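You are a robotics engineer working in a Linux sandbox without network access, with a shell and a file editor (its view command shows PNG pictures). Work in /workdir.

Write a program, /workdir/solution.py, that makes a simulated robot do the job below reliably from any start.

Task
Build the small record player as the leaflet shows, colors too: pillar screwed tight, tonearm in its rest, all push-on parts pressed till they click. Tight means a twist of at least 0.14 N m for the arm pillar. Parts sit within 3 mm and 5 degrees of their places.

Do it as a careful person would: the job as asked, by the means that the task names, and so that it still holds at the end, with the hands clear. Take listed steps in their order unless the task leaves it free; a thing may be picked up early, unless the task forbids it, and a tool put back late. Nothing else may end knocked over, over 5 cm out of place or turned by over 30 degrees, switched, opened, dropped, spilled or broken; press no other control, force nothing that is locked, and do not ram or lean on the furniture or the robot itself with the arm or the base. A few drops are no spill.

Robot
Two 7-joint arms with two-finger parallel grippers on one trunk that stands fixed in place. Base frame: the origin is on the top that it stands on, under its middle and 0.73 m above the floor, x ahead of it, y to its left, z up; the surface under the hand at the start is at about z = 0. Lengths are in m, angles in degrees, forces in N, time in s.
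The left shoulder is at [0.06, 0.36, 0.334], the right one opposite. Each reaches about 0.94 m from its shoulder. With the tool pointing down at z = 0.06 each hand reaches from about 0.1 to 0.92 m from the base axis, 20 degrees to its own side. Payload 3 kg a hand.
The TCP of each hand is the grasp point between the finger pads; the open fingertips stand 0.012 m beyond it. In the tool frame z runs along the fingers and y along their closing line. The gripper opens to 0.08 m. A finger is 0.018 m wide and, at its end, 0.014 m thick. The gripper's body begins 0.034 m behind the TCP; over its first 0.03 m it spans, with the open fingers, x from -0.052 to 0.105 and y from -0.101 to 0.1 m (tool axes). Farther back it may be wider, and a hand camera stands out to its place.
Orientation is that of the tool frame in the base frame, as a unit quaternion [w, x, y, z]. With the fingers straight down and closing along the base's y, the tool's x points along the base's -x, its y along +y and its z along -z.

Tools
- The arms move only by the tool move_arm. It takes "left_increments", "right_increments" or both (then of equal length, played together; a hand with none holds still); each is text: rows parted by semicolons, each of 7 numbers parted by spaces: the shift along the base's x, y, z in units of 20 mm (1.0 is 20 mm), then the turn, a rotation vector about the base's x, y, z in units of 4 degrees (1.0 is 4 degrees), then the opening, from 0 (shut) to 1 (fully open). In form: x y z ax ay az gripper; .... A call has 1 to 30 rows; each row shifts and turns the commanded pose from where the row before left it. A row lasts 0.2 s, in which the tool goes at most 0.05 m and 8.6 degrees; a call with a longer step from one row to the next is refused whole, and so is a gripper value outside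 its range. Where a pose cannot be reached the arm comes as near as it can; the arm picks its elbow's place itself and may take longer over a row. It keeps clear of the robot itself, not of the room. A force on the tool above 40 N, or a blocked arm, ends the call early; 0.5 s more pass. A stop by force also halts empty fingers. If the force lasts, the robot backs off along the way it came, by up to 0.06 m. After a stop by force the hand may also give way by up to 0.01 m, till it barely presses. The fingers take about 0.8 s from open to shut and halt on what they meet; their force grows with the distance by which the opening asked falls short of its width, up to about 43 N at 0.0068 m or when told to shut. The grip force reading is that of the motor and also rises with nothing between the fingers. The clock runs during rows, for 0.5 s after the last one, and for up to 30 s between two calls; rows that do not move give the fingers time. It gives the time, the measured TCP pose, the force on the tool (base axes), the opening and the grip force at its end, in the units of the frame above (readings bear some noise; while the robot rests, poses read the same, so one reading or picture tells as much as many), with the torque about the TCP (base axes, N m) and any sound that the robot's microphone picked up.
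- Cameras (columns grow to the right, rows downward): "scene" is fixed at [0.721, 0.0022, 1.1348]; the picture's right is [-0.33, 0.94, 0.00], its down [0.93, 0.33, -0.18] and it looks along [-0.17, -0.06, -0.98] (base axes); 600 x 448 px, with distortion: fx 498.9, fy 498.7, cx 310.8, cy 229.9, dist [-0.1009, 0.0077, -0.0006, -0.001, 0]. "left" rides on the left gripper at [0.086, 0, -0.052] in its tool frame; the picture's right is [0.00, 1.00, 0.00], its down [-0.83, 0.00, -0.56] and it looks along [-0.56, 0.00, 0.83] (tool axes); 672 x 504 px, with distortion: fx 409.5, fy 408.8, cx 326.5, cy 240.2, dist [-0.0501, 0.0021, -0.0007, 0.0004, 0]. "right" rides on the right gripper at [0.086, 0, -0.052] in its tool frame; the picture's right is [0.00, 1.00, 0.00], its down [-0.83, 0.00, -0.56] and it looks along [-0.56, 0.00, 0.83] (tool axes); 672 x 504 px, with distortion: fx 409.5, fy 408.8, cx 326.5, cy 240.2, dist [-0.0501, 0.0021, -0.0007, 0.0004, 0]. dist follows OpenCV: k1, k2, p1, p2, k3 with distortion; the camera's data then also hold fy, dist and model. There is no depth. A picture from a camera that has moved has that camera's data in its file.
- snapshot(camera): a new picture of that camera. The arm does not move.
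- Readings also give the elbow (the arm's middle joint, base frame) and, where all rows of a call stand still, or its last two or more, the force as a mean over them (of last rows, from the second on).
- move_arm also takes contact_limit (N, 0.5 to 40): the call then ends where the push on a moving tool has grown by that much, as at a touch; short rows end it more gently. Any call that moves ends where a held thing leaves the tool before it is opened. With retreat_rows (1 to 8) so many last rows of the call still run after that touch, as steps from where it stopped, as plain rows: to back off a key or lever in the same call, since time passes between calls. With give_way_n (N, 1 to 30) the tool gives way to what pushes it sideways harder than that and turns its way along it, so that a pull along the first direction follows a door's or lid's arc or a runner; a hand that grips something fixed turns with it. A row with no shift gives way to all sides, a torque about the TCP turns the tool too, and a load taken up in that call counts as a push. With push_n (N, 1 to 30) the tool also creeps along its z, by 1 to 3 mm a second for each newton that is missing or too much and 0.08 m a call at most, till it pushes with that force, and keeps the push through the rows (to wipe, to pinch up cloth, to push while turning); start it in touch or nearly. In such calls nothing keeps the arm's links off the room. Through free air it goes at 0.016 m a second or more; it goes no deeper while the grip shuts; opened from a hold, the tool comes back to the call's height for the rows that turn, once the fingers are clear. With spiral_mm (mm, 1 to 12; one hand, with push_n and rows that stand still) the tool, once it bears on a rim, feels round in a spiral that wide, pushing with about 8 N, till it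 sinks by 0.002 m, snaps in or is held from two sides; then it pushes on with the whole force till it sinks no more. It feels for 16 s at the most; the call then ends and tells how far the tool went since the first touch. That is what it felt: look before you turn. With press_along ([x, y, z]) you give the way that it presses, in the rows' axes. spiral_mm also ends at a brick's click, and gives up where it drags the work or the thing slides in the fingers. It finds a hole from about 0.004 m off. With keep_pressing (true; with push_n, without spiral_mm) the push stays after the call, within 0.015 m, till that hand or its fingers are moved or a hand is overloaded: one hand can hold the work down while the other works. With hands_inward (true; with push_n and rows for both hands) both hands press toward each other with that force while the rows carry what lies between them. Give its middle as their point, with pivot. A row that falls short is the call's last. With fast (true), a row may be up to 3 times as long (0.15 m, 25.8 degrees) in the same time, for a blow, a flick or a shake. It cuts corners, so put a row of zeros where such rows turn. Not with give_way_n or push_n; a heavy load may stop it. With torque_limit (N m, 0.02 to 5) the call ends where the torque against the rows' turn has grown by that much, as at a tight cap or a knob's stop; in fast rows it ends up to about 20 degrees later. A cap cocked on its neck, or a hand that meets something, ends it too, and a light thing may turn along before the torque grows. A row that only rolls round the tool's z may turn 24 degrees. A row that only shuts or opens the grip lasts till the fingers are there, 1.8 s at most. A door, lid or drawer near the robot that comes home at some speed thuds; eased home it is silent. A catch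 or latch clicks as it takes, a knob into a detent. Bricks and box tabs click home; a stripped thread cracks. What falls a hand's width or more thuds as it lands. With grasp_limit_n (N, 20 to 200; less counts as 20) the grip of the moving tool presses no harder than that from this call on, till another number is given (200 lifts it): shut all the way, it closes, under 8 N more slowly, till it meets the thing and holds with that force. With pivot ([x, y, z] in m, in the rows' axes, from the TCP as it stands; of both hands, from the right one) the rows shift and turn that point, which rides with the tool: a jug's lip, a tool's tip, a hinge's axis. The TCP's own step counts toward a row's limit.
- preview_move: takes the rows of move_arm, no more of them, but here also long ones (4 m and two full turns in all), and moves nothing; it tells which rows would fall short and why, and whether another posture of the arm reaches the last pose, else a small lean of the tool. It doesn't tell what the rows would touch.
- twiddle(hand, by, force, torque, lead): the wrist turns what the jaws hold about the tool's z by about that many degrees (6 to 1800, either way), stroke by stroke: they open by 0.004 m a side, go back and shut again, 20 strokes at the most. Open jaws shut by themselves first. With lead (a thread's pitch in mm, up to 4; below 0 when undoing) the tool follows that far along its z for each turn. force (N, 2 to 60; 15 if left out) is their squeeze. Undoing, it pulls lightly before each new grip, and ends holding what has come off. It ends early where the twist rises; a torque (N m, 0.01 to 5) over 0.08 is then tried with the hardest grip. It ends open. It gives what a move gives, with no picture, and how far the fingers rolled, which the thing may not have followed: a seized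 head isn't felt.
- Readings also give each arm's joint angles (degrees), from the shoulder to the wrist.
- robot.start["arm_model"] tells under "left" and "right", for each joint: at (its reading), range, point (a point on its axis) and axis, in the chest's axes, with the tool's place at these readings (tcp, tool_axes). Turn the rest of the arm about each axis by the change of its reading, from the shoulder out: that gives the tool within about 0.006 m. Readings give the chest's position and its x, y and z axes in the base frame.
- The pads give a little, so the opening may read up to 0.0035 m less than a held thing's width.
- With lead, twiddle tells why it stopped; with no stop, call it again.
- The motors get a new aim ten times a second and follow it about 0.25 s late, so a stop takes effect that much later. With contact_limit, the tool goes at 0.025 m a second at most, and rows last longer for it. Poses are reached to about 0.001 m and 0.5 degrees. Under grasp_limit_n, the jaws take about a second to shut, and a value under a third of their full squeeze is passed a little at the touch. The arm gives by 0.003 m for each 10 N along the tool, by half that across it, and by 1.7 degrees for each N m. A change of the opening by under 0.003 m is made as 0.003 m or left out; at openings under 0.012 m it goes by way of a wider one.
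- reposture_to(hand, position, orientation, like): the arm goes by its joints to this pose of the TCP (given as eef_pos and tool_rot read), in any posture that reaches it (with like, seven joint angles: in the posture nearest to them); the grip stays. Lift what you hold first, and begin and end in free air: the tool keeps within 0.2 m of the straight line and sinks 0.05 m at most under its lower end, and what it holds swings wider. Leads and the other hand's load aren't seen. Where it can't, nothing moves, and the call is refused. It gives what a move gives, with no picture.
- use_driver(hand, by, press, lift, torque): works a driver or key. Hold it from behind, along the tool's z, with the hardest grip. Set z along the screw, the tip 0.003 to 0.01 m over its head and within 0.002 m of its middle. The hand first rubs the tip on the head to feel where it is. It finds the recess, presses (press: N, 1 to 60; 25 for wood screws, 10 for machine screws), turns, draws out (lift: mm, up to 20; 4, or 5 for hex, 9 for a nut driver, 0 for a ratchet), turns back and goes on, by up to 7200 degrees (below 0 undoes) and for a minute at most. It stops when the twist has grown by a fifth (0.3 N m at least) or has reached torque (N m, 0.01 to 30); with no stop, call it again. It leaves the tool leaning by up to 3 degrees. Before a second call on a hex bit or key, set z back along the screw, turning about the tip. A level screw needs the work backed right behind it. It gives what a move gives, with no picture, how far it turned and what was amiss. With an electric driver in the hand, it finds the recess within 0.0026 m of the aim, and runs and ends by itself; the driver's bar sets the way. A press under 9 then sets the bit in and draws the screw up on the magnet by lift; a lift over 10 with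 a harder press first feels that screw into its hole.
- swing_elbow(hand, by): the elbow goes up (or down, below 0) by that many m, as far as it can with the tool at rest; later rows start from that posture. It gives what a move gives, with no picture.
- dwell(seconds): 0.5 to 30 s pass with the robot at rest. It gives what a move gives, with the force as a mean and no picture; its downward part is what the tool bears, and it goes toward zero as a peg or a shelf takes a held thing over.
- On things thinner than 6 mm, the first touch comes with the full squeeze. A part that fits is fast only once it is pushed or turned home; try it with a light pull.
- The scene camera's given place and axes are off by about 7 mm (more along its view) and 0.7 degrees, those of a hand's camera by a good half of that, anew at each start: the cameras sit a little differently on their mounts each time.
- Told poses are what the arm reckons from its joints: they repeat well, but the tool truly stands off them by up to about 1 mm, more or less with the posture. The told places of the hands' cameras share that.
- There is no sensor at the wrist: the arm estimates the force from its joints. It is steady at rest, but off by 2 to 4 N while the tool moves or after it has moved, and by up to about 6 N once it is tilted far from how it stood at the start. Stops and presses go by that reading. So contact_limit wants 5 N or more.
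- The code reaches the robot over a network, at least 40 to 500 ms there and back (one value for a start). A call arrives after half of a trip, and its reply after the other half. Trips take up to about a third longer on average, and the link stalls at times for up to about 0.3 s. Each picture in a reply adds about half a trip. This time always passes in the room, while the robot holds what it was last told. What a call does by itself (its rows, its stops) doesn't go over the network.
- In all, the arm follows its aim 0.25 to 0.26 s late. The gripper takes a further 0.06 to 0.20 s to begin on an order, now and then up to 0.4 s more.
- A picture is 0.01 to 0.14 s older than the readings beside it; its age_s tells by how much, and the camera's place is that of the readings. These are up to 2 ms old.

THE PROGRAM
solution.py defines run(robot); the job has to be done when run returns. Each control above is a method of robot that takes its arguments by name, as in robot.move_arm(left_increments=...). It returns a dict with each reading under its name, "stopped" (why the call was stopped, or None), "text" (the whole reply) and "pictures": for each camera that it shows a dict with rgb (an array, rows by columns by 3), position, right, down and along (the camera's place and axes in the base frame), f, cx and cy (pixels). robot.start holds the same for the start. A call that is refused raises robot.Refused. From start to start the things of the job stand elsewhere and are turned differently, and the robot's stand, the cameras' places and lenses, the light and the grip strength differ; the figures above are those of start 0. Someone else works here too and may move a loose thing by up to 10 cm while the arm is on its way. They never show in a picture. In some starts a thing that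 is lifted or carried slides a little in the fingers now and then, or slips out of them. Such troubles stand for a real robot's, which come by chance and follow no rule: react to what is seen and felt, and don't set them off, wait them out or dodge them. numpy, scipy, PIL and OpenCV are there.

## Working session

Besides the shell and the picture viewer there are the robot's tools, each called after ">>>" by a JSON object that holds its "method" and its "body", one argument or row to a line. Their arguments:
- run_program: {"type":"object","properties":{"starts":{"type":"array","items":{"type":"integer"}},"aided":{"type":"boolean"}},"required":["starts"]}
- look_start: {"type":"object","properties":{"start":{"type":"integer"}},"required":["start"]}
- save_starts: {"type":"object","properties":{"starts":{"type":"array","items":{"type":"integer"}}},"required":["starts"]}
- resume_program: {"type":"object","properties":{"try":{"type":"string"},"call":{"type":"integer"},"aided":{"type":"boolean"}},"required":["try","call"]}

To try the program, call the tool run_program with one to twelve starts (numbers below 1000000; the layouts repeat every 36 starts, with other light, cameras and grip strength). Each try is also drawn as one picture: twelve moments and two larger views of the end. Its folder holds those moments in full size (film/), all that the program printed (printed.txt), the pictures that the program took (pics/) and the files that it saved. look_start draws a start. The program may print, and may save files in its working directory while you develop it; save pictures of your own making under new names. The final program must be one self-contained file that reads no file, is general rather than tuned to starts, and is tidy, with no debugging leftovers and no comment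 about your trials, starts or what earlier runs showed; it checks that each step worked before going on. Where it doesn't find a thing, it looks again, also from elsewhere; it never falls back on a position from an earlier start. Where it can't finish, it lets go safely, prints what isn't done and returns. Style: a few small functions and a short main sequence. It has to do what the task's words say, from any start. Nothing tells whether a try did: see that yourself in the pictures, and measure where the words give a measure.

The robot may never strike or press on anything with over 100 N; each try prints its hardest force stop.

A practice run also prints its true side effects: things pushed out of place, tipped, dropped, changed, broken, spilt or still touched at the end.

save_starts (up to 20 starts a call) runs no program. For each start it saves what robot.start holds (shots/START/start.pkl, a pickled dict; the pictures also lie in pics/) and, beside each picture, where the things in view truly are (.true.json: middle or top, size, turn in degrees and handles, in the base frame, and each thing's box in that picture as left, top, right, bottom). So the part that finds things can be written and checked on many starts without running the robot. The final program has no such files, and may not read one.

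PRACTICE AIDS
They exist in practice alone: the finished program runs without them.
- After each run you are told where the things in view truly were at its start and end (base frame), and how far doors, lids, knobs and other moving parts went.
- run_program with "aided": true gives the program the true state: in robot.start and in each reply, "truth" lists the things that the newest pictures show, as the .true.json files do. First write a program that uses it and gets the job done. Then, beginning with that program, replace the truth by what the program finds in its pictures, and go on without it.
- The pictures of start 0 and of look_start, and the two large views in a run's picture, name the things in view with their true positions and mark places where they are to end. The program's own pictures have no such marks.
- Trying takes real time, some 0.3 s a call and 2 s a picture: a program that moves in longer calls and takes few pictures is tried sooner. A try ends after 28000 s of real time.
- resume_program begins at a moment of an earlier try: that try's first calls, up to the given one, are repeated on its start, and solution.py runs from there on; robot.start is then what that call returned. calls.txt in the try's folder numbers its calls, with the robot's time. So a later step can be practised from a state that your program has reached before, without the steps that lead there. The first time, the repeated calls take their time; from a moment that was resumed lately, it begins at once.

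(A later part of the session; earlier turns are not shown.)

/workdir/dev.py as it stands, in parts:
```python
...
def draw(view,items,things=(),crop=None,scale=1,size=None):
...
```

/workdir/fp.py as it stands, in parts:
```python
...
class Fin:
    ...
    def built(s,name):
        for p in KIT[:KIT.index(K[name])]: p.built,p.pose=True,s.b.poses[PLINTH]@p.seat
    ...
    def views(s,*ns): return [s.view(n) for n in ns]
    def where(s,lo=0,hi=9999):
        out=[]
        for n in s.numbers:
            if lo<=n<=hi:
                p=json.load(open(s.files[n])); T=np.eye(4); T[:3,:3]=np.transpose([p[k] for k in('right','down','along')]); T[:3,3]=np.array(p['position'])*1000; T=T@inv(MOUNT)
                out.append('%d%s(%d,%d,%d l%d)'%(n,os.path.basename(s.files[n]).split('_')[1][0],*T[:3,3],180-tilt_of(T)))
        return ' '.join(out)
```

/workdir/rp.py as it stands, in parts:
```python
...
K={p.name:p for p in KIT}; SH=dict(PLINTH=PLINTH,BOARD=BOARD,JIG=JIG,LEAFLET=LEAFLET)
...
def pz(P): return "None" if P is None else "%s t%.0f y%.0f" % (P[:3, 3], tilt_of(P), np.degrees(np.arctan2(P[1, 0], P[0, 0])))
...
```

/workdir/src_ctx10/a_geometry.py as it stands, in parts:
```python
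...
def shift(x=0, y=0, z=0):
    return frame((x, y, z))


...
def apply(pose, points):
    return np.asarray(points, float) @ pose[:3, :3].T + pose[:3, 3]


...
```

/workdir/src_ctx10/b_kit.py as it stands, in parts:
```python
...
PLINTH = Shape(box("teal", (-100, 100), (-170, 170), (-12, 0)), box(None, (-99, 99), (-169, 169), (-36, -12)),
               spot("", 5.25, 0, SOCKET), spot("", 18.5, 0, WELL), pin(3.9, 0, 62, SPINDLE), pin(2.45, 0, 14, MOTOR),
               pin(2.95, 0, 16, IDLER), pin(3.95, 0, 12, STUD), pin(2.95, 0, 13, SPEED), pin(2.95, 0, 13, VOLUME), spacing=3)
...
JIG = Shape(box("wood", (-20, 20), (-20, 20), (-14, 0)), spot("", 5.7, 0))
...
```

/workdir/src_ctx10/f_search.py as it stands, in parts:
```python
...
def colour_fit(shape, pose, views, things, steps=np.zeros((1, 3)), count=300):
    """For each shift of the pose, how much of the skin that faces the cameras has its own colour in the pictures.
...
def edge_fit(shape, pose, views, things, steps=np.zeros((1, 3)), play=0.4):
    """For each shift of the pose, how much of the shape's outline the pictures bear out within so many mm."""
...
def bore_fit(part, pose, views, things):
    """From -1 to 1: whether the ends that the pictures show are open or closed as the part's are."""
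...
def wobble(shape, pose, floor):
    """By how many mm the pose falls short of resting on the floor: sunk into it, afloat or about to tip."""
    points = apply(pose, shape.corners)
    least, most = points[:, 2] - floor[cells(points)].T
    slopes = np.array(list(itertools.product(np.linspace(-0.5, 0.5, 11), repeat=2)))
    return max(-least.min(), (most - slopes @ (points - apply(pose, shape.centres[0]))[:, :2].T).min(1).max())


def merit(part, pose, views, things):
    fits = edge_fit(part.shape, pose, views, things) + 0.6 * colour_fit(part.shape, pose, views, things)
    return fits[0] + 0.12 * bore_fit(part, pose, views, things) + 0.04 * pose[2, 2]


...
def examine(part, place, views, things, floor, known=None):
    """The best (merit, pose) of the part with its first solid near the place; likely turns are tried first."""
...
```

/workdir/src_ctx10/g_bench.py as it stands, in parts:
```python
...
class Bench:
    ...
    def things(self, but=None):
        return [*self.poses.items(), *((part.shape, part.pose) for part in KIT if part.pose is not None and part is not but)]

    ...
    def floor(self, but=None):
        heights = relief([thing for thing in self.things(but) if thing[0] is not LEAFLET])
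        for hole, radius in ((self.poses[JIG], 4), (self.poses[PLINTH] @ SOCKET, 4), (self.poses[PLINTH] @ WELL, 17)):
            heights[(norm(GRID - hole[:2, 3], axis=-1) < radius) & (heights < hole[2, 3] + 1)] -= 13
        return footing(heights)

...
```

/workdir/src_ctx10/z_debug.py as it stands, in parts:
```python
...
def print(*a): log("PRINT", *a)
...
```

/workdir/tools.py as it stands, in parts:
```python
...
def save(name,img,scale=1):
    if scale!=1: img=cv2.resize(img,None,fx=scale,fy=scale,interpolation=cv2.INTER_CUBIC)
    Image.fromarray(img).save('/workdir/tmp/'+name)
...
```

View /workdir/tmp/a.png

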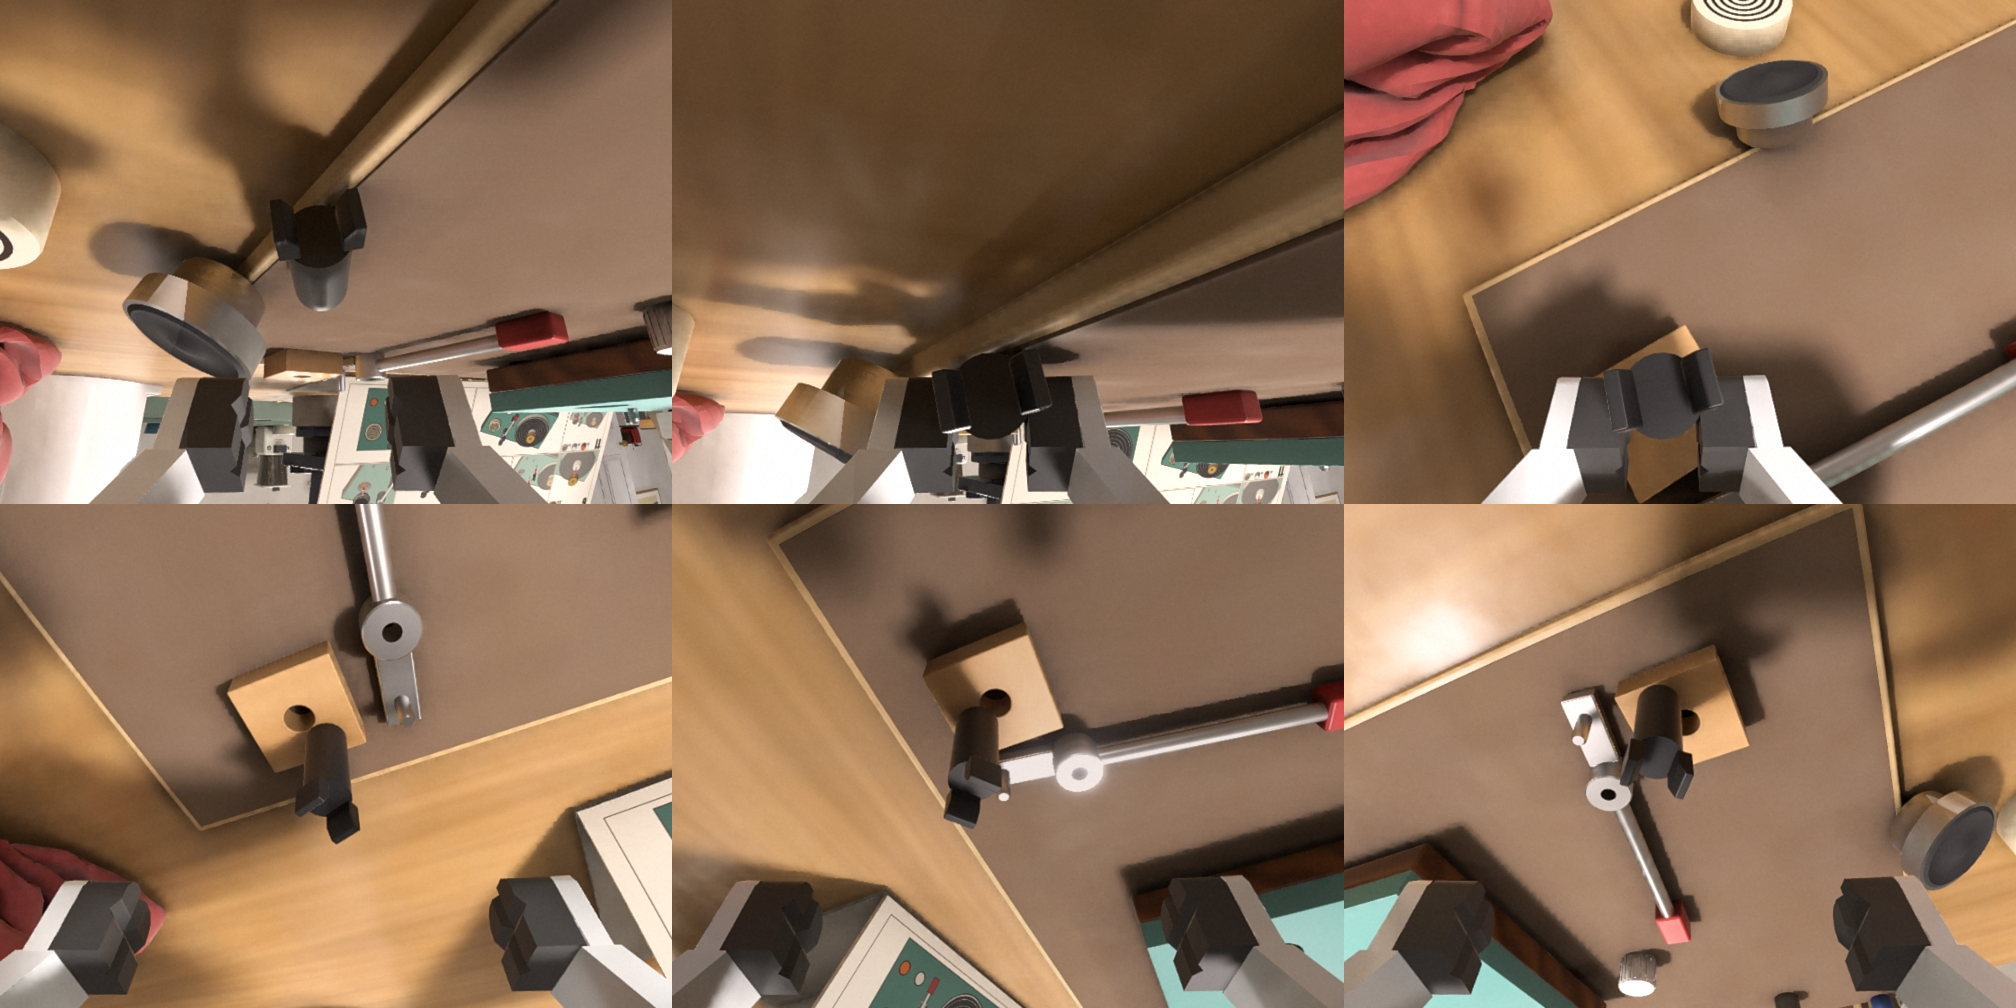

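```bash
cd /workdir && cat > solution.py <<'E'
def run(robot):
    print(robot.start["text"][:1500])
    print([(t.get("name"), t.get("middle")) for t in robot.start.get("truth", [])])
    for cam in ("left", "scene"):
        r = robot.snapshot(camera=cam)
        print([t for t in r.get("truth", []) if "rest" in str(t) or "board" in str(t)])
    r = robot.dwell(seconds=0.5)
    print(r["text"][:600])
E
```

```text
(no output)
```

>>> {"method": "resume_program", "body": {
  "try": "025_start304",
  "call": 328,
  "aided": true
}}

```text
start 304: the program ran to its end; ended at 624 s after 3 calls; force stops 0; side effects: none; picture: runs/026_start304/film.png
truly, at the start (base frame, m): idler wheel middle [0.693, -0.275, 0.014], turned 179.0 degrees; bearing bush middle [0.663, -0.442, 0.02], turned -98.0 degrees; player platter middle [0.436, -0.437, 0.031], turned -92.0 degrees; record weight middle [0.568, -0.377, 0.018], turned -5.0 degrees; kit tonearm middle [0.459, 0.173, 0.02], turned 82.0 degrees; counterweight middle [0.673, 0.199, 0.016], turned -51.0 degrees; speaker unit middle [0.506, 0.309, 0.019], turned 164.0 degrees; idler cap middle [0.663, -0.496, 0.014], turned 132.0 degrees; arm pillar middle [0.698, 0.114, 0.023], turned 116.0 degrees; arm rest middle [0.562, 0.292, 0.017], turned 118.0 degrees; pivot cap middle [0.709, 0.268, 0.016], turned -149.0 degrees; speaker grille middle [0.543, 0.386, 0.009], turned -6.0 degrees; ribbed knob middle [0.572, 0.117, 0.019], turned -109.0 degrees; ribbed knob middle [0.706, -0.082, 0.019], turned 132.0 degrees; player plinth middle [0.516, -0.1, 0.058], turned 90.0 degrees; brown project board middle [0.531, -0.1, 0.012], turned 90.0 degrees
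truly, at the end (base frame, m): player platter middle [0.516, -0.166, 0.07], turned -91.0 degrees; record weight middle [0.516, -0.166, 0.101], turned -2.0 degrees; kit tonearm middle [0.462, 0.178, 0.02], turned 81.0 degrees; counterweight middle [0.677, 0.202, 0.016], turned -51.0 degrees; speaker unit middle [0.512, 0.316, 0.019], turned 167.0 degrees; arm pillar middle [0.702, 0.116, 0.023], turned 115.0 degrees; arm rest middle [0.385, 0.221, 0.039], turned -160.0 degrees; pivot cap middle [0.714, 0.271, 0.016], turned -150.0 degrees; speaker grille middle [0.543, 0.386, 0.009], turned -6.0 degrees; ribbed knob middle [0.576, 0.122, 0.019], turned -110.0 degrees; ribbed knob middle [0.709, -0.078, 0.019], turned 132.0 degrees; red shorts middle [0.346, 0.479, 0.034], its own corners (two of the hem, then the upper outer ends) [[0.392, 0.469, 0.001], [0.383, 0.598, 0.001], [0.279, 0.597, 0.005], [0.253, 0.449, 0.002]], the middle of its top edge [0.326, 0.555, 0.001], 18% lying open; address label middle [0.41, -0.61, 0.077], turned 90.0 degrees; label feeder middle [0.384, -0.61, 0.04], turned 90.0 degrees; small record player leaflet middle [0.212, -0.094, 0.133], turned 96.0 degrees; player plinth middle [0.517, -0.095, 0.058], turned 89.0 degrees
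time_s: 622.0
left_eef_pos: [0.3917, 0.2119, 0.0489]
left_tool_rot: [-0.256, 0.747, 0.435, 0.432]
left_wrist_force: [0.3, -1.7, 1.8]
left_mean force: [0.37, -1.62, 1.86]
left_wrist_torque: [0.08, 0.05, 0.34]
left_gripper_width: 0.0469
left_finger_force: 0.1
left_joint angles: [46.3, 24.4, -0.2, 144.6, -67.5, 63.9, -12.1]
left_elbow: [0.202, 0.2108, 0.588]
right_eef_pos: [0.3301, -0.6201, 0.3498]
right_tool_rot: [-0.001, 0.0, 1.0, 0.0]
right_wrist_force: [0.8, 0.9, 0.0]
right_mean force: [0.88, 0.82, -0.01]
right_wrist_torque: [-0.16, 0.19, -0.05]
right_gripper_width: 0.0798
right_finger_force: 0.1
right_joint angles: [-42.6, -31.6, -1.2, 146.8, -0.8, 64.8, -43.3]
right_elbow: [-0.011, -0.297, 0.6459]
left joints allow a turn about the tool's z of: [200.0, -130.0]
chest position: [0.0001, 0.0001, 0.334]
chest axes: [[1.0, 0.0, 0.0], [0.0, 1.0, 0.0], [0.0, 0.0, 1.0]]
[('idler wheel', None), ('bearing bush', None), ('player platter', None), ('record weight', None), ('kit tonearm', None), ('counterweight', None), ('speaker unit', None), ('idler cap', None), ('arm pillar', None), ('arm rest', None), ('pivot cap', None), ('speaker grille', None), ('ribbed knob', None), ('ribbed knob', None), ('red shorts', None), ('address label', None)]
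[{'name': 'arm rest', 'centre': [0.386, 0.219, 0.034], 'size': [0.019, 0.016, 0.056], 'yaw': -176.0, 'tilt': 1, 'foot_top_z': [0.006, 0.063]}]
[{'name': 'arm rest', 'centre': [0.386, 0.222, 0.039], 'size': [0.019, 0.016, 0.056], 'yaw': -161.0, 'tilt': 2, 'foot_top_z': [0.011, 0.067]}]
time_s: 624.2
left_eef_pos: [0.3784, 0.2527, 0.0932]
left_tool_rot: [-0.351, 0.665, 0.442, 0.489]
left_wrist_force: [0.2, -2.4, 1.0]
left_mean force: [0.19, -2.46, 0.97]
left_wrist_torque: [0.07, 0.09, 0.2]
left_gripper_width: 0.0476
left_finger_force: 0.1
left_joint angles: [47.7, 23.1, 0.0, 145.1, -60.5, 79.7, -12.8]
left_elbow: [0.1951, 0.212, 0.5922]
right_eef_pos: [0.3301, -0.6201, 0.3498]
right_tool_rot: [-0.001, 0.0, 1.0, 0.0]
right_wrist_force: [0.7, 1.1, 0.0]
right_mean force: [0.7, 1.08, -0.03]
right_wrist_torque: [-0.25, -0.03, 0.13]
right_gripper_width: 0.0798
right_finger_force: 0
```

```bash
cd /workdir
ls runs/026_start304/ runs/026_start304/pics runs/026_start304/film; rm -f tmp/*.png; python - <<'E'
from PIL import Image
import glob
fs=sorted(glob.glob('/workdir/runs/026_start304/pics/*.png')); print(fs[-6:])
ims=[Image.open(f) for f in fs[-2:]]
im=Image.new('RGB',(sum(i.width for i in ims),504)); x=0
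for i in ims: im.paste(i,(x,0)); x+=i.width
im.save('/workdir/tmp/a.png')
E
```

```text
runs/026_start304/:
calls.txt
film
film.png
pics
printed.txt
solution.py

runs/026_start304/film:
00_0s.png
01_27s.png
02_55s.png
03_113s.png
04_146s.png
05_184s.png
06_221s.png
07_280s.png
08_352s.png
09_438s.png
10_545s.png
11_624s.png

runs/026_start304/pics:
371_left.json
371_left.png
372_scene.json
372_scene.png
['/workdir/runs/026_start304/pics/371_left.png', '/workdir/runs/026_start304/pics/372_scene.png']
```

View /workdir/tmp/a.png

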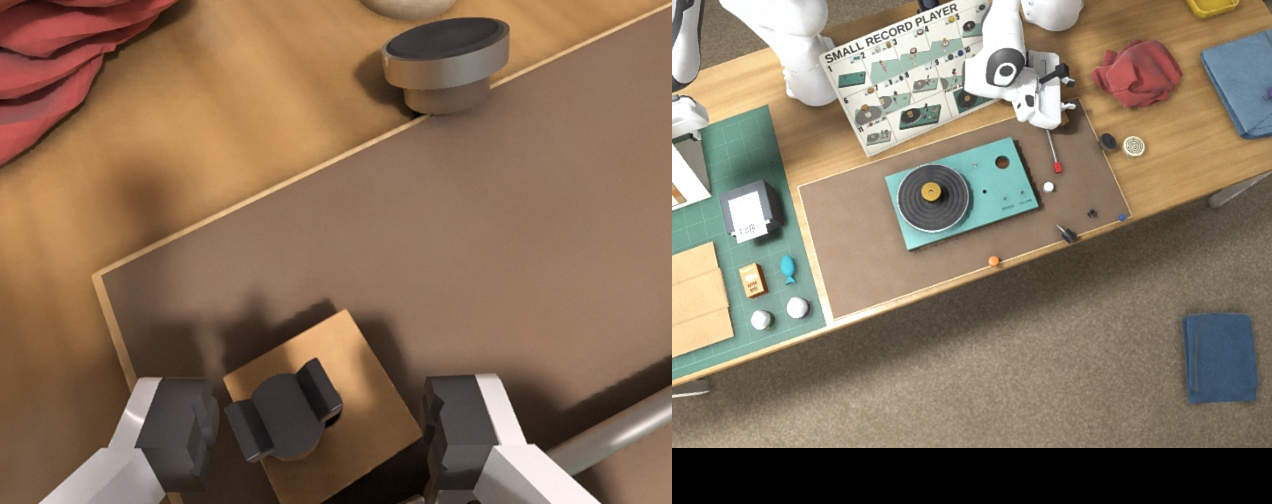

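```bash
cd /workdir && cat > solution.py <<'E'
def show(robot, tag):
    r = robot.snapshot(camera="left")
    print(tag, [(t["name"], t["centre"], t["yaw"], t.get("tilt"), t.get("foot_top_z")) for t in r.get("truth", []) if "rest" in t["name"] or "board" in t["name"] or "tonearm" in t["name"]])


def brief(r):
    print("  ", r["time_s"], r["left_eef_pos"], r["left_wrist_force"], r["left_wrist_torque"], r["left_gripper_width"], r["stopped"], [l for l in r["text"].split("\n") if "heard" in l])


def run(robot):
    brief(robot.start)
    show(robot, "held")
    brief(robot.dwell(seconds=1))
    show(robot, "held 1 s")
    for g in (0.24, 0.3, 0.4, 0.5, 0.59):
        brief(robot.move_arm(left_increments="0 0 0 0 0 0 %f" % g))
        show(robot, "open %.2f" % g)
    brief(robot.dwell(seconds=1))
    show(robot, "end")
E
```

```text
(no output)
```

>>> {"method": "resume_program", "body": {
  "try": "025_start304",
  "call": 327,
  "aided": true
}}

```text
start 304: the program ran to its end; ended at 632 s after 15 calls; force stops 0; side effects: none; picture: runs/027_start304/film.png
truly, at the start (base frame, m): idler wheel middle [0.693, -0.275, 0.014], turned 179.0 degrees; bearing bush middle [0.663, -0.442, 0.02], turned -98.0 degrees; player platter middle [0.436, -0.437, 0.031], turned -92.0 degrees; record weight middle [0.568, -0.377, 0.018], turned -5.0 degrees; kit tonearm middle [0.459, 0.173, 0.02], turned 82.0 degrees; counterweight middle [0.673, 0.199, 0.016], turned -51.0 degrees; speaker unit middle [0.506, 0.309, 0.019], turned 164.0 degrees; idler cap middle [0.663, -0.496, 0.014], turned 132.0 degrees; arm pillar middle [0.698, 0.114, 0.023], turned 116.0 degrees; arm rest middle [0.562, 0.292, 0.017], turned 118.0 degrees; pivot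 cap middle [0.709, 0.268, 0.016], turned -149.0 degrees; speaker grille middle [0.543, 0.386, 0.009], turned -6.0 degrees; ribbed knob middle [0.572, 0.117, 0.019], turned -109.0 degrees; ribbed knob middle [0.706, -0.082, 0.019], turned 132.0 degrees; player plinth middle [0.516, -0.1, 0.058], turned 90.0 degrees; brown project board middle [0.531, -0.1, 0.012], turned 90.0 degrees
truly, at the end (base frame, m): player platter middle [0.516, -0.171, 0.07], turned -91.0 degrees; record weight middle [0.516, -0.172, 0.101], turned -2.0 degrees; kit tonearm middle [0.459, 0.173, 0.02], turned 82.0 degrees; counterweight middle [0.673, 0.199, 0.016], turned -51.0 degrees; speaker unit middle [0.506, 0.309, 0.019], turned 165.0 degrees; arm pillar middle [0.698, 0.114, 0.023], turned 116.0 degrees; arm rest middle [0.395, 0.22, 0.039], turned 158.0 degrees; pivot cap middle [0.709, 0.268, 0.016], turned -149.0 degrees; speaker grille middle [0.543, 0.386, 0.009], turned -6.0 degrees; ribbed knob middle [0.572, 0.117, 0.019], turned -109.0 degrees; ribbed knob middle [0.706, -0.082, 0.019], turned 132.0 degrees; red shorts middle [0.346, 0.479, 0.034], its own corners (two of the hem, then the upper outer ends) [[0.392, 0.469, 0.001], [0.383, 0.598, 0.001], [0.279, 0.597, 0.005], [0.253, 0.449, 0.002]], the middle of its top edge [0.326, 0.555, 0.001], 18% lying open; address label middle [0.41, -0.61, 0.077], turned 90.0 degrees; label feeder middle [0.384, -0.61, 0.04], turned 90.0 degrees; player plinth middle [0.516, -0.1, 0.058], turned 90.0 degrees; brown project board middle [0.531, -0.1, 0.012], turned 90.0 degrees
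   620.6 [0.3917, 0.2119, 0.0489] [0.4, -1.6, 2.2] [0.09, 0.06, 0.34] 0.015 stopped in row 12 (left hand): the force on the tool changed by as much as was asked; the commanded pose now lies on the row's line, as far along as the tool got []
held [('kit tonearm', [0.459, 0.173, 0.02], 82.0, 0, [0.009, 0.03]), ('arm rest', [0.396, 0.22, 0.039], 163.0, 2, [0.011, 0.068])]
   622.6 [0.3917, 0.2119, 0.0489] [0.4, -1.5, 2.0] [0.08, 0.04, 0.35] 0.015 None []
held 1 s [('kit tonearm', [0.459, 0.173, 0.02], 82.0, 0, [0.009, 0.03]), ('arm rest', [0.396, 0.22, 0.039], 163.0, 2, [0.011, 0.068])]
   624.0 [0.3917, 0.2119, 0.0489] [0.4, -1.6, 1.8] [0.08, 0.07, 0.35] 0.0189 None []
open 0.24 [('kit tonearm', [0.459, 0.173, 0.02], 82.0, 0, [0.009, 0.03]), ('arm rest', [0.395, 0.22, 0.039], 158.0, 0, [0.011, 0.067])]
   625.3 [0.3917, 0.2119, 0.0489] [0.4, -1.6, 1.8] [0.04, 0.07, 0.36] 0.0238 None []
open 0.30 [('kit tonearm', [0.459, 0.173, 0.02], 82.0, 0, [0.009, 0.03]), ('arm rest', [0.395, 0.22, 0.039], 158.0, 0, [0.011, 0.067])]
   626.6 [0.3917, 0.2119, 0.0489] [0.4, -1.6, 1.8] [0.05, 0.04, 0.34] 0.0318 None []
open 0.40 [('kit tonearm', [0.459, 0.173, 0.02], 82.0, 0, [0.009, 0.03]), ('arm rest', [0.395, 0.22, 0.039], 158.0, 0, [0.011, 0.067])]
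   628.0 [0.3917, 0.2119, 0.0489] [0.3, -1.6, 1.8] [0.06, 0.05, 0.33] 0.0399 None []
open 0.50 [('kit tonearm', [0.459, 0.173, 0.02], 82.0, 0, [0.009, 0.03]), ('arm rest', [0.395, 0.22, 0.039], 158.0, 0, [0.011, 0.067])]
   629.3 [0.3917, 0.2119, 0.0489] [0.4, -1.6, 1.8] [0.07, 0.05, 0.36] 0.0469 None []
open 0.59 [('kit tonearm', [0.459, 0.173, 0.02], 82.0, 0, [0.009, 0.03]), ('arm rest', [0.395, 0.22, 0.039], 158.0, 0, [0.011, 0.067])]
   631.4 [0.3917, 0.2119, 0.0489] [0.4, -1.6, 1.9] [0.06, 0.05, 0.37] 0.0469 None []
end [('kit tonearm', [0.459, 0.173, 0.02], 82.0, 0, [0.009, 0.03]), ('arm rest', [0.395, 0.22, 0.039], 158.0, 0, [0.011, 0.067])]
```

```bash
cd /workdir && cat > solution.py <<'E'
import numpy as np
def show(robot, tag):
    r = robot.snapshot(camera="left")
    print(tag, [(t["name"], t["centre"], t["yaw"], t.get("tilt"), t.get("foot_top_z")) for t in r.get("truth", []) if "rest" in t["name"] or "board" in t["name"] or "tonearm" in t["name"]])


def brief(r):
    print("  ", r["time_s"], r["left_eef_pos"], r["left_wrist_force"], r["left_gripper_width"], r["stopped"], [l for l in r["text"].split("\n") if "heard" in l])


def run(robot):
    p0 = np.array(robot.start["left_eef_pos"])
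    for k in range(12):
        r = robot.move_arm(left_increments="0 0 0 0 0 0 0.5875")
        show(robot, "open %d" % k)
        r = robot.dwell(seconds=1.5)
        if np.linalg.norm(r["left_eef_pos"] - p0) > 0.003 or r["stopped"]:
            brief(r); show(robot, "blown"); return
        r = robot.move_arm(left_increments="0 0 0 0 0 0 0")
        if k % 4 == 0:
            brief(r)
E
```

```text
(no output)
```

>>> {"method": "resume_program", "body": {
  "try": "025_start304",
  "call": 327,
  "aided": true
}}

```text
start 304: the program ran to its end; ended at 625 s after 4 calls; force stops 0; side effects: none; picture: runs/028_start304/film.png
truly, at the start (base frame, m): idler wheel middle [0.693, -0.275, 0.014], turned 179.0 degrees; bearing bush middle [0.663, -0.442, 0.02], turned -98.0 degrees; player platter middle [0.436, -0.437, 0.031], turned -92.0 degrees; record weight middle [0.568, -0.377, 0.018], turned -5.0 degrees; kit tonearm middle [0.459, 0.173, 0.02], turned 82.0 degrees; counterweight middle [0.673, 0.199, 0.016], turned -51.0 degrees; speaker unit middle [0.506, 0.309, 0.019], turned 164.0 degrees; idler cap middle [0.663, -0.496, 0.014], turned 132.0 degrees; arm pillar middle [0.698, 0.114, 0.023], turned 116.0 degrees; arm rest middle [0.562, 0.292, 0.017], turned 118.0 degrees; pivot cap middle [0.709, 0.268, 0.016], turned -149.0 degrees; speaker grille middle [0.543, 0.386, 0.009], turned -6.0 degrees; ribbed knob middle [0.572, 0.117, 0.019], turned -109.0 degrees; ribbed knob middle [0.706, -0.082, 0.019], turned 132.0 degrees; player plinth middle [0.516, -0.1, 0.058], turned 90.0 degrees; brown project board middle [0.531, -0.1, 0.012], turned 90.0 degrees
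truly, at the end (base frame, m): player platter middle [0.516, -0.166, 0.07], turned -91.0 degrees; record weight middle [0.516, -0.166, 0.101], turned -2.0 degrees; kit tonearm middle [0.462, 0.178, 0.02], turned 81.0 degrees; counterweight middle [0.677, 0.202, 0.016], turned -51.0 degrees; speaker unit middle [0.512, 0.316, 0.019], turned 167.0 degrees; arm pillar middle [0.702, 0.116, 0.023], turned 115.0 degrees; pivot cap middle [0.714, 0.271, 0.016], turned -150.0 degrees; speaker grille middle [0.543, 0.386, 0.009], turned -6.0 degrees; ribbed knob middle [0.576, 0.122, 0.019], turned -110.0 degrees; ribbed knob middle [0.709, -0.078, 0.019], turned 132.0 degrees; red shorts middle [0.346, 0.479, 0.034], its own corners (two of the hem, then the upper outer ends) [[0.392, 0.469, 0.001], [0.383, 0.598, 0.001], [0.279, 0.597, 0.005], [0.253, 0.449, 0.002]], the middle of its top edge [0.326, 0.555, 0.001], 18% lying open; address label middle [0.41, -0.61, 0.077], turned 90.0 degrees; label feeder middle [0.384, -0.61, 0.04], turned 90.0 degrees; small record player leaflet middle [0.212, -0.094, 0.133], turned 96.0 degrees; player plinth middle [0.517, -0.095, 0.058], turned 89.0 degrees; brown project board middle [0.532, -0.094, 0.012], turned 89.0 degrees
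open 0 [('kit tonearm', [0.459, 0.173, 0.02], 82.0, 0, [0.009, 0.03]), ('arm rest', [0.388, 0.218, 0.034], 177.0, 5, [0.005, 0.063]), ('brown project board', [0.531, -0.1, 0.012], 90.0, 0, [0.0, 0.023])]
   624.9 [0.3785, 0.2527, 0.0934] [0.1, -2.5, 1.0] 0.0476 None []
blown [('kit tonearm', [0.462, 0.178, 0.02], 81.0, 0, [0.009, 0.03]), ('arm rest', [0.385, 0.222, 0.039], -161.0, 0, [0.011, 0.067])]
```

```bash
cd /workdir && cat > x_probe.py <<'E'
import numpy as np
def show(robot, tag):
    r = robot.snapshot(camera="left")
    print(tag, [(t["centre"], t["yaw"], t.get("tilt")) for t in r.get("truth", []) if "rest" in t["name"] or "board" in t["name"]])


def brief(r):
    print("  ", r["time_s"], r["left_eef_pos"], r["left_wrist_force"], r["left_gripper_width"], r["left_finger_force"], r["stopped"], [l for l in r["text"].split("\n") if "heard" in l])
E
cat x_probe.py > solution.py; cat >> solution.py <<'E'
def run(robot):
    brief(robot.move_arm(left_increments="0.001 0 0 0 0 0 0.5875"))
    for k in range(9):
        show(robot, "open %d" % k)
    brief(robot.dwell(seconds=1.5))
E
```

```text
(no output)
```

>>> {"method": "resume_program", "body": {
  "try": "025_start304",
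  "call": 327,
  "aided": true
}}

```text
start 304: the program ran to its end; ended at 627 s after 11 calls; force stops 0; side effects: none; picture: runs/029_start304/film.png
truly, at the start (base frame, m): idler wheel middle [0.693, -0.275, 0.014], turned 179.0 degrees; bearing bush middle [0.663, -0.442, 0.02], turned -98.0 degrees; player platter middle [0.436, -0.437, 0.031], turned -92.0 degrees; record weight middle [0.568, -0.377, 0.018], turned -5.0 degrees; kit tonearm middle [0.459, 0.173, 0.02], turned 82.0 degrees; counterweight middle [0.673, 0.199, 0.016], turned -51.0 degrees; speaker unit middle [0.506, 0.309, 0.019], turned 164.0 degrees; idler cap middle [0.663, -0.496, 0.014], turned 132.0 degrees; arm pillar middle [0.698, 0.114, 0.023], turned 116.0 degrees; arm rest middle [0.562, 0.292, 0.017], turned 118.0 degrees; pivot cap middle [0.709, 0.268, 0.016], turned -149.0 degrees; speaker grille middle [0.543, 0.386, 0.009], turned -6.0 degrees; ribbed knob middle [0.572, 0.117, 0.019], turned -109.0 degrees; ribbed knob middle [0.706, -0.082, 0.019], turned 132.0 degrees; player plinth middle [0.516, -0.1, 0.058], turned 90.0 degrees; brown project board middle [0.531, -0.1, 0.012], turned 90.0 degrees
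truly, at the end (base frame, m): player platter middle [0.516, -0.166, 0.07], turned -91.0 degrees; record weight middle [0.516, -0.166, 0.101], turned -2.0 degrees; kit tonearm middle [0.462, 0.178, 0.02], turned 81.0 degrees; counterweight middle [0.677, 0.202, 0.016], turned -51.0 degrees; speaker unit middle [0.512, 0.317, 0.019], turned 167.0 degrees; arm pillar middle [0.702, 0.116, 0.023], turned 115.0 degrees; pivot cap middle [0.714, 0.271, 0.016], turned -150.0 degrees; speaker grille middle [0.543, 0.386, 0.009], turned -6.0 degrees; ribbed knob middle [0.576, 0.122, 0.019], turned -110.0 degrees; ribbed knob middle [0.709, -0.078, 0.019], turned 132.0 degrees; red shorts middle [0.346, 0.479, 0.034], its own corners (two of the hem, then the upper outer ends) [[0.392, 0.469, 0.001], [0.383, 0.598, 0.001], [0.279, 0.597, 0.005], [0.253, 0.449, 0.002]], the middle of its top edge [0.326, 0.555, 0.001], 18% lying open; address label middle [0.41, -0.61, 0.077], turned 90.0 degrees; label feeder middle [0.384, -0.61, 0.04], turned 90.0 degrees; small record player leaflet middle [0.212, -0.094, 0.133], turned 96.0 degrees; player plinth middle [0.517, -0.095, 0.058], turned 89.0 degrees; brown project board middle [0.532, -0.094, 0.012], turned 89.0 degrees
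   621.9 [0.3917, 0.2119, 0.0489] [0.4, -1.6, 1.8] 0.0469 0.0 None []
open 0 [([0.388, 0.218, 0.034], 177.0, 5), ([0.531, -0.1, 0.012], 90.0, 0)]
open 1 [([0.386, 0.221, 0.039], -161.0, 1)]
open 2 [([0.385, 0.222, 0.039], -161.0, 1)]
open 3 [([0.385, 0.221, 0.039], -161.0, 2)]
open 4 [([0.386, 0.222, 0.039], -161.0, 0)]
open 5 [([0.386, 0.222, 0.039], -161.0, 0)]
open 6 [([0.385, 0.221, 0.04], -161.0, 2)]
open 7 [([0.384, 0.222, 0.04], -160.0, 1)]
open 8 [([0.385, 0.222, 0.04], -161.0, 1)]
   627.0 [0.3787, 0.2527, 0.0934] [0.1, -2.5, 1.0] 0.0476 0.0 None []
```

```bash
cd /workdir && cat x_probe.py > solution.py; cat >> solution.py <<'E'
def run(robot):
    brief(robot.dwell(seconds=0.73))
    brief(robot.move_arm(left_increments="0 0 0 0 0 0 0.53"))
    for k in range(2):
        show(robot, "open %d" % k)
    brief(robot.dwell(seconds=2.5))
    show(robot, "end")
E
```

```text
(no output)
```

>>> {"method": "resume_program", "body": {
  "try": "025_start304",
  "call": 327,
  "aided": true
}}

```text
start 304: the program ran to its end; ended at 627 s after 6 calls; force stops 0; side effects: none; picture: runs/030_start304/film.png
truly, at the start (base frame, m): idler wheel middle [0.693, -0.275, 0.014], turned 179.0 degrees; bearing bush middle [0.663, -0.442, 0.02], turned -98.0 degrees; player platter middle [0.436, -0.437, 0.031], turned -92.0 degrees; record weight middle [0.568, -0.377, 0.018], turned -5.0 degrees; kit tonearm middle [0.459, 0.173, 0.02], turned 82.0 degrees; counterweight middle [0.673, 0.199, 0.016], turned -51.0 degrees; speaker unit middle [0.506, 0.309, 0.019], turned 164.0 degrees; idler cap middle [0.663, -0.496, 0.014], turned 132.0 degrees; arm pillar middle [0.698, 0.114, 0.023], turned 116.0 degrees; arm rest middle [0.562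, 0.292, 0.017], turned 118.0 degrees; pivot cap middle [0.709, 0.268, 0.016], turned -149.0 degrees; speaker grille middle [0.543, 0.386, 0.009], turned -6.0 degrees; ribbed knob middle [0.572, 0.117, 0.019], turned -109.0 degrees; ribbed knob middle [0.706, -0.082, 0.019], turned 132.0 degrees; player plinth middle [0.516, -0.1, 0.058], turned 90.0 degrees; brown project board middle [0.531, -0.1, 0.012], turned 90.0 degrees
truly, at the end (base frame, m): player platter middle [0.516, -0.171, 0.07], turned -91.0 degrees; record weight middle [0.516, -0.172, 0.101], turned -2.0 degrees; kit tonearm middle [0.459, 0.173, 0.02], turned 82.0 degrees; counterweight middle [0.673, 0.199, 0.016], turned -51.0 degrees; speaker unit middle [0.506, 0.309, 0.019], turned 165.0 degrees; arm pillar middle [0.698, 0.114, 0.023], turned 116.0 degrees; arm rest middle [0.396, 0.22, 0.039], turned 165.0 degrees; pivot cap middle [0.709, 0.268, 0.016], turned -149.0 degrees; speaker grille middle [0.543, 0.386, 0.009], turned -6.0 degrees; ribbed knob middle [0.572, 0.117, 0.019], turned -109.0 degrees; ribbed knob middle [0.706, -0.082, 0.019], turned 132.0 degrees; red shorts middle [0.346, 0.479, 0.034], its own corners (two of the hem, then the upper outer ends) [[0.392, 0.469, 0.001], [0.383, 0.598, 0.001], [0.279, 0.597, 0.005], [0.253, 0.449, 0.002]], the middle of its top edge [0.326, 0.555, 0.001], 18% lying open; address label middle [0.41, -0.61, 0.077], turned 90.0 degrees; label feeder middle [0.384, -0.61, 0.04], turned 90.0 degrees; player plinth middle [0.516, -0.1, 0.058], turned 90.0 degrees; brown project board middle [0.531, -0.1, 0.012], turned 90.0 degrees
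   622.0 [0.3917, 0.2119, 0.0489] [0.5, -1.6, 1.9] 0.015 41.8 None []
   623.3 [0.3917, 0.2119, 0.0489] [0.4, -1.7, 1.8] 0.042 0.1 None []
open 0 [([0.396, 0.22, 0.039], 165.0, 0), ([0.531, -0.1, 0.012], 90.0, 0)]
open 1 [([0.396, 0.22, 0.039], 165.0, 0), ([0.531, -0.1, 0.012], 90.0, 0)]
   627.1 [0.3917, 0.2119, 0.0489] [0.4, -1.6, 1.8] 0.042 0.2 None []
end [([0.396, 0.22, 0.039], 165.0, 0), ([0.531, -0.1, 0.012], 90.0, 0)]
```

```bash
cd /workdir && cat x_probe.py > solution.py; cat >> solution.py <<'E'
def run(robot):
    brief(robot.dwell(seconds=0.73))
    brief(robot.move_arm(left_increments="0 0 0 0 0 0 0.5875"))
    for k in range(2):
        show(robot, "open %d" % k)
    brief(robot.dwell(seconds=2.5))
    show(robot, "end")
E
```

```text
(no output)
```

>>> {"method": "resume_program", "body": {
  "try": "025_start304",
  "call": 327,
  "aided": true
}}

```text
start 304: the program ran to its end; ended at 627 s after 6 calls; force stops 0; side effects: none; picture: runs/031_start304/film.png
truly, at the start (base frame, m): idler wheel middle [0.693, -0.275, 0.014], turned 179.0 degrees; bearing bush middle [0.663, -0.442, 0.02], turned -98.0 degrees; player platter middle [0.436, -0.437, 0.031], turned -92.0 degrees; record weight middle [0.568, -0.377, 0.018], turned -5.0 degrees; kit tonearm middle [0.459, 0.173, 0.02], turned 82.0 degrees; counterweight middle [0.673, 0.199, 0.016], turned -51.0 degrees; speaker unit middle [0.506, 0.309, 0.019], turned 164.0 degrees; idler cap middle [0.663, -0.496, 0.014], turned 132.0 degrees; arm pillar middle [0.698, 0.114, 0.023], turned 116.0 degrees; arm rest middle [0.562, 0.292, 0.017], turned 118.0 degrees; pivot cap middle [0.709, 0.268, 0.016], turned -149.0 degrees; speaker grille middle [0.543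, 0.386, 0.009], turned -6.0 degrees; ribbed knob middle [0.572, 0.117, 0.019], turned -109.0 degrees; ribbed knob middle [0.706, -0.082, 0.019], turned 132.0 degrees; player plinth middle [0.516, -0.1, 0.058], turned 90.0 degrees; brown project board middle [0.531, -0.1, 0.012], turned 90.0 degrees
truly, at the end (base frame, m): player platter middle [0.516, -0.171, 0.07], turned -91.0 degrees; record weight middle [0.516, -0.172, 0.101], turned -2.0 degrees; kit tonearm middle [0.459, 0.173, 0.02], turned 82.0 degrees; counterweight middle [0.673, 0.199, 0.016], turned -51.0 degrees; speaker unit middle [0.506, 0.309, 0.019], turned 165.0 degrees; arm pillar middle [0.698, 0.114, 0.023], turned 116.0 degrees; arm rest middle [0.396, 0.22, 0.039], turned 165.0 degrees; pivot cap middle [0.709, 0.268, 0.016], turned -149.0 degrees; speaker grille middle [0.543, 0.386, 0.009], turned -6.0 degrees; ribbed knob middle [0.572, 0.117, 0.019], turned -109.0 degrees; ribbed knob middle [0.706, -0.082, 0.019], turned 132.0 degrees; red shorts middle [0.346, 0.479, 0.034], its own corners (two of the hem, then the upper outer ends) [[0.392, 0.469, 0.001], [0.383, 0.598, 0.001], [0.279, 0.597, 0.005], [0.253, 0.449, 0.002]], the middle of its top edge [0.326, 0.555, 0.001], 18% lying open; address label middle [0.41, -0.61, 0.077], turned 90.0 degrees; label feeder middle [0.384, -0.61, 0.04], turned 90.0 degrees; player plinth middle [0.516, -0.1, 0.058], turned 90.0 degrees; brown project board middle [0.531, -0.1, 0.012], turned 90.0 degrees
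   622.0 [0.3917, 0.2119, 0.0489] [0.5, -1.6, 1.9] 0.015 41.8 None []
   623.3 [0.3917, 0.2119, 0.0489] [0.4, -1.7, 1.8] 0.0469 0.1 None []
open 0 [([0.396, 0.22, 0.039], 165.0, 0), ([0.531, -0.1, 0.012], 90.0, 0)]
open 1 [([0.396, 0.22, 0.039], 165.0, 0), ([0.531, -0.1, 0.012], 90.0, 0)]
   627.1 [0.3917, 0.2119, 0.0489] [0.4, -1.6, 1.8] 0.0469 0.2 None []
end [([0.396, 0.22, 0.039], 165.0, 0), ([0.531, -0.1, 0.012], 90.0, 0)]
```

```bash
cd /workdir && ./mk final; export OMP_NUM_THREADS=1 OPENBLAS_NUM_THREADS=1
cat > t_a.py <<'E'
from fp import *
for s,lo,hi in ((306,330,600),(312,300,480),(314,80,420)):
    r=Fin('025_start%d'%s); b=r.b
    print(s, r.where(lo,hi))
    for p in (K['arm rest'],K['motor pulley']): print(p.name,pz(p.pose),'%.2f'%p.fit)
    print(pz(b.poses[PLINTH]), pz(b.poses[JIG]))
E
python t_a.py | sed -E 's/ l0\)/)/g'
```

```text
1396 solution.py
306 331r(454,-72,110) 336r(440,-296,97) 338r(439,-297,96) 340r(439,-297,96) 342r(439,-297,97) 346r(438,-298,80) 349r(438,-297,45) 354r(515,-72,111) 361r(516,-71,138) 363r(516,-72,138) 365r(516,-72,137) 367r(517,-72,137) 370r(581,-338,70) 373r(581,-339,70) 375r(581,-338,70) 377r(581,-337,70) 381r(580,-338,56) 384r(582,-338,22) 388r(516,-73,132) 395r(516,-73,155) 398r(516,-73,155) 400r(516,-73,155) 402r(516,-72,155) 406l(550,398,69) 408l(550,398,69) 410l(550,398,69) 412l(550,398,69) 417l(552,395,61 l47) 420l(551,395,26 l47) 424l(394,329,65 l41) 436l(396,317,112) 438l(395,317,112) 440l(395,317,111) 442l(395,317,111) 446l(429,260,419 l30) 447r(429,-260,420 l29) 450r(542,30,219) 452r(542,30,264 l21) 454r(543,29,220) 456r(542,30,264 l21) 458r(543,-298,229) 460r(543,-299,229) 462r(542,-299,229) 464r(543,-299,229) 469l(542,30,220) 471l(542,30,264 l21) 473l(542,30,220) 475l(542,30,263 l21) 477l(542,360,230) 479l(542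,360,230) 481l(542,360,229) 483l(542,360,229) 487l(429,259,420 l29) 488r(429,-260,420 l29) 491r(559,40,219) 493r(559,39,264 l21) 495r(559,39,220) 497r(559,40,264 l22) 499r(559,-290,229) 501r(558,-290,229) 503r(559,-290,229) 505r(559,-290,229) 509l(559,40,219) 512l(559,40,263 l22) 514l(558,39,220) 516l(559,39,263 l22) 518l(558,370,230) 520l(558,369,229) 522l(558,370,229) 524l(558,370,230) 527l(395,319,111) 529l(395,319,110) 531l(395,319,111) 533l(395,319,111) 537l(394,321,103 l2) 540l(394,321,66 l2) 544l(535,56,112) 552l(535,55,133) 555l(535,55,133) 557l(535,55,134) 559l(535,55,133) 561l(368,140,79) 563l(367,140,78) 565l(367,140,79) 567l(368,139,78) 571l(379,116,64 l23) 574l(378,117,28 l24) 578l(595,47,108 l66) 588l(590,44,144) 590l(590,44,144) 592l(590,44,144) 594l(590,44,143) 598l(591,44,107)
arm rest [541.59 425.04  16.72] t89 y17 1.06
motor pulley [ 725.28 -383.32    6.87] t90 y162 1.07
[516.11  -0.07  44.89] t0 y0 [396.78 318.81  22.94] t0 y0
312 301r(566,-21,137) 303r(737,-34,70) 305r(737,-34,70) 307r(737,-34,69) 309r(737,-34,70) 314r(737,-33,58) 317r(737,-33,23) 321r(568,-22,133) 328r(566,-21,156) 330r(567,-21,155) 333r(566,-21,155) 335r(567,-20,155) 339l(592,419,69) 341l(592,420,69) 343l(592,419,69) 345l(592,419,69) 349l(677,382,72) 351l(678,383,72) 353l(678,383,72) 355l(678,382,72) 359l(682,379,62 l47) 363l(682,379,26 l47) 367l(446,376,68 l42) 378l(445,368,111) 381l(445,368,111) 383l(446,367,111) 385l(445,368,111) 389l(445,368,107) 392l(444,367,72) 396l(586,106,118) 405l(585,103,134) 407l(585,104,133) 409l(585,103,133) 411l(585,104,133) 414l(416,164,80) 416l(416,164,80) 419l(416,164,79) 421l(416,164,79) 425l(430,179,73 l25) 428l(429,176,31 l25) 434l(587,353,67 l65) 443l(595,349,108) 445l(596,349,108) 447l(596,349,108) 449l(595,349,107) 453l(597,347,70) 457l(597,347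,35) 461l(512,104,95) 471l(511,104,143) 473l(511,104,143) 475l(510,104,144) 477l(510,104,144) 480l(496,270,71)
arm rest [582.59 446.65  17.03] t90 y29 1.15
motor pulley [ 612.06 -360.8     7.5 ] t90 y11 1.19
[566.41  49.83  44.9 ] t0 y0 [447.01 368.68  22.99] t0 y0
314 84r(516,-70,118) 86r(516,-70,118) 88r(516,-70,117) 91r(516,-70,117) 95r(641,-432,100) 98r(641,-433,100) 100r(641,-433,99) 102r(642,-433,100) 106l(430,259,420 l29) 107r(430,-259,419 l30) 110r(513,0,220) 113r(514,0,264 l22) 115r(513,0,219) 117r(514,0,263 l22) 119r(513,-330,229) 122r(513,-329,230) 124r(514,-330,229) 126r(513,-330,229) 131l(514,0,219) 133l(513,0,264 l21) 136l(514,0,220) 138l(514,0,263 l22) 140l(514,328,230) 143l(514,329,229) 145l(514,329,230) 147l(514,329,229) 151r(641,-433,100) 153r(641,-433,99) 155r(641,-433,100) 157r(641,-433,99) 162l(430,259,419 l30) 163r(430,-259,419 l29) 166r(547,-40,219) 169r(547,-41,263 l21) 171r(547,-41,219) 173r(547,-40,263 l22) 175r(547,-370,229) 177r(547,-370,229) 179r(547,-370,229) 182r(547,-370,229) 186l(547,-41,219) 188l(547,-41,263 l21) 190l(547,-41,220) 193l(548,-41,263 l22) 195l(547,288,230) 197l(547,288,230) 199l(547,288,229) 201l(547,288,229) 205r(580,-537,58) 207r(580,-536,58) 211r(579,-537,58) 213r(580,-537,58) 218l(430,259,419 l30) 219r(430,-259,419 l29) 222r(503,-32,220) 224r(503,-32,263 l22) 226r(504,-33,219) 228r(504,-32,264 l22) 230r(504,-361,229) 233r(503,-362,230) 235r(503,-362,229) 237r(504,-362,230) 241l(504,-33,219) 243l(503,-33,264 l22) 245l(504,-33,220) 248l(504,-33,264 l21) 250l(504,295,229) 252l(504,297,230) 254l(504,296,230) 256l(504,296,229) 261r(681,-90,88) 263r(680,-90,88) 265r(680,-90,88) 267r(680,-90,88) 272l(430,259,419 l30) 273r(430,-259,419 l29) 276r(488,12,220) 278r(489,12,263 l22) 280r(489,12,220) 282r(488,12,264 l21) 284r(488,-317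,229) 286r(489,-317,229) 288r(489,-317,229) 290r(488,-317,229) 295l(489,11,219) 297l(489,11,263 l22) 299l(489,11,219) 301l(489,11,264 l22) 303l(489,341,230) 305l(489,342,230) 307l(489,342,229) 309l(489,342,229) 315r(467,-403,85) 319r(476,-404,104 l12) 321r(467,-403,85) 325r(476,-403,104 l12) 328l(430,259,419 l29) 329r(430,-259,419 l29) 333r(554,15,219) 335r(555,15,263 l21) 337r(554,15,219) 339r(555,14,264 l21) 341r(554,-315,229) 343r(554,-314,229) 345r(554,-315,229) 347r(554,-315,229) 351l(554,13,219) 353l(555,14,264 l22) 356l(554,14,220) 358l(555,14,263 l21) 360l(554,344,230) 362l(555,344,229) 364l(554,344,229) 366l(554,344,230) 371r(523,-542,83 l11) 374r(519,-541,104) 376r(523,-543,83 l11) 380r(519,-540,83) 384l(430,259,419 l29) 385r(429,-259,420 l29) 388r(499,-31,220) 390r(499,-32,263 l22) 393r(500,-31,219) 395r(499,-31,263 l21) 397r(499,-361,229) 399r(500,-361,230) 401r(499,-361,229) 403r(499,-361,229) 407l(499,-33,219) 409l(500,-32,264 l22) 411l(499,-32,220) 413l(500,-32,264 l22) 416l(499,297,229) 418l(499,297,229) 420l(500,297,229)
arm rest [406.35 265.49  16.59] t90 y132 1.07
motor pulley [ 650.32 -431.38    8.29] t90 y21 0.92
[516.65  -0.49  45.09] t0 y-0 [397.95 318.61  22.89] t0 y-0
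```

```bash
cd /workdir && rm -f tmp/*.png; export OMP_NUM_THREADS=1 OPENBLAS_NUM_THREADS=1; cat > t_a.py <<'E'
from fp import *
from PIL import Image
rows=[]
r=Fin('025_start306'); b=r.b; r.built('arm rest'); p=K['arm rest']
for ns in ((436,438,440,442),(527,529,531,533)):
    V=r.views(*ns); p.pose=b.poses[JIG]@shift(z=-12)
    fit,pose=examine(p,p.centre,V,b.things(p),b.floor(p),p.pose); print(fit,pz(pose))
    for v in V: print(v.number,edge_fit(p.shape,pose,[v],b.things(p)),colour_fit(p.shape,pose,[v],b.things(p)))
    print('wobble',wobble(p.shape,pose,b.floor(p)), 'merit',merit(p,pose,V,b.things(p)))
    rows.append(np.hstack([draw(v,[(p.shape,pose)],(),(apply(pose,p.shape.middle),40),size=360) for v in V]))
r=Fin('025_start314'); b=r.b; r.built('motor pulley'); p=K['motor pulley']
V=r.views(95,98,100,102)
fit,pose=examine(p,p.centre,V,b.things(p),b.floor(p),p.pose); print(fit,pz(pose))
for v in V: print(v.number,edge_fit(p.shape,pose,[v],b.things(p)),colour_fit(p.shape,pose,[v],b.things(p)),bore_fit(p,pose,[v],b.things(p)))
print('wobble',wobble(p.shape,pose,b.floor(p)), 'merit',merit(p,pose,V,b.things(p)))
rows.append(np.hstack([draw(v,[(p.shape,pose)],(),(apply(pose,p.shape.middle),25),size=360) for v in V]))
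Image.fromarray(np.vstack(rows)).save('tmp/a.png')
E
python t_a.py
```

```text
0.6888040842490383 [395.22 319.86  10.66] t0 y-69
436 [0.71] [0.41]
438 [0.68] [0.38]
440 [0.81] [0.24]
442 [0.64] [0.35]
wobble 11.192813050167988 merit 0.9788040842490383
0.7187095112008433 [395.14 319.74  10.6 ] t0 y111
527 [0.67] [0.41]
529 [0.79] [0.34]
531 [0.67] [0.33]
533 [0.72] [0.5]
wobble 11.24763305698043 merit 1.0087095112008433
0.8784785587292189 [ 632.44 -434.81    8.31] t90 y5
95 [0.47] [0.45] 0.3915195554513137
98 [0.42] [0.3] 0.0
100 [0.59] [0.53] -0.11458008690197471
102 [0.68] [0.76] 0.0
wobble 1.3070017037465016 merit 0.9000686779914739
```

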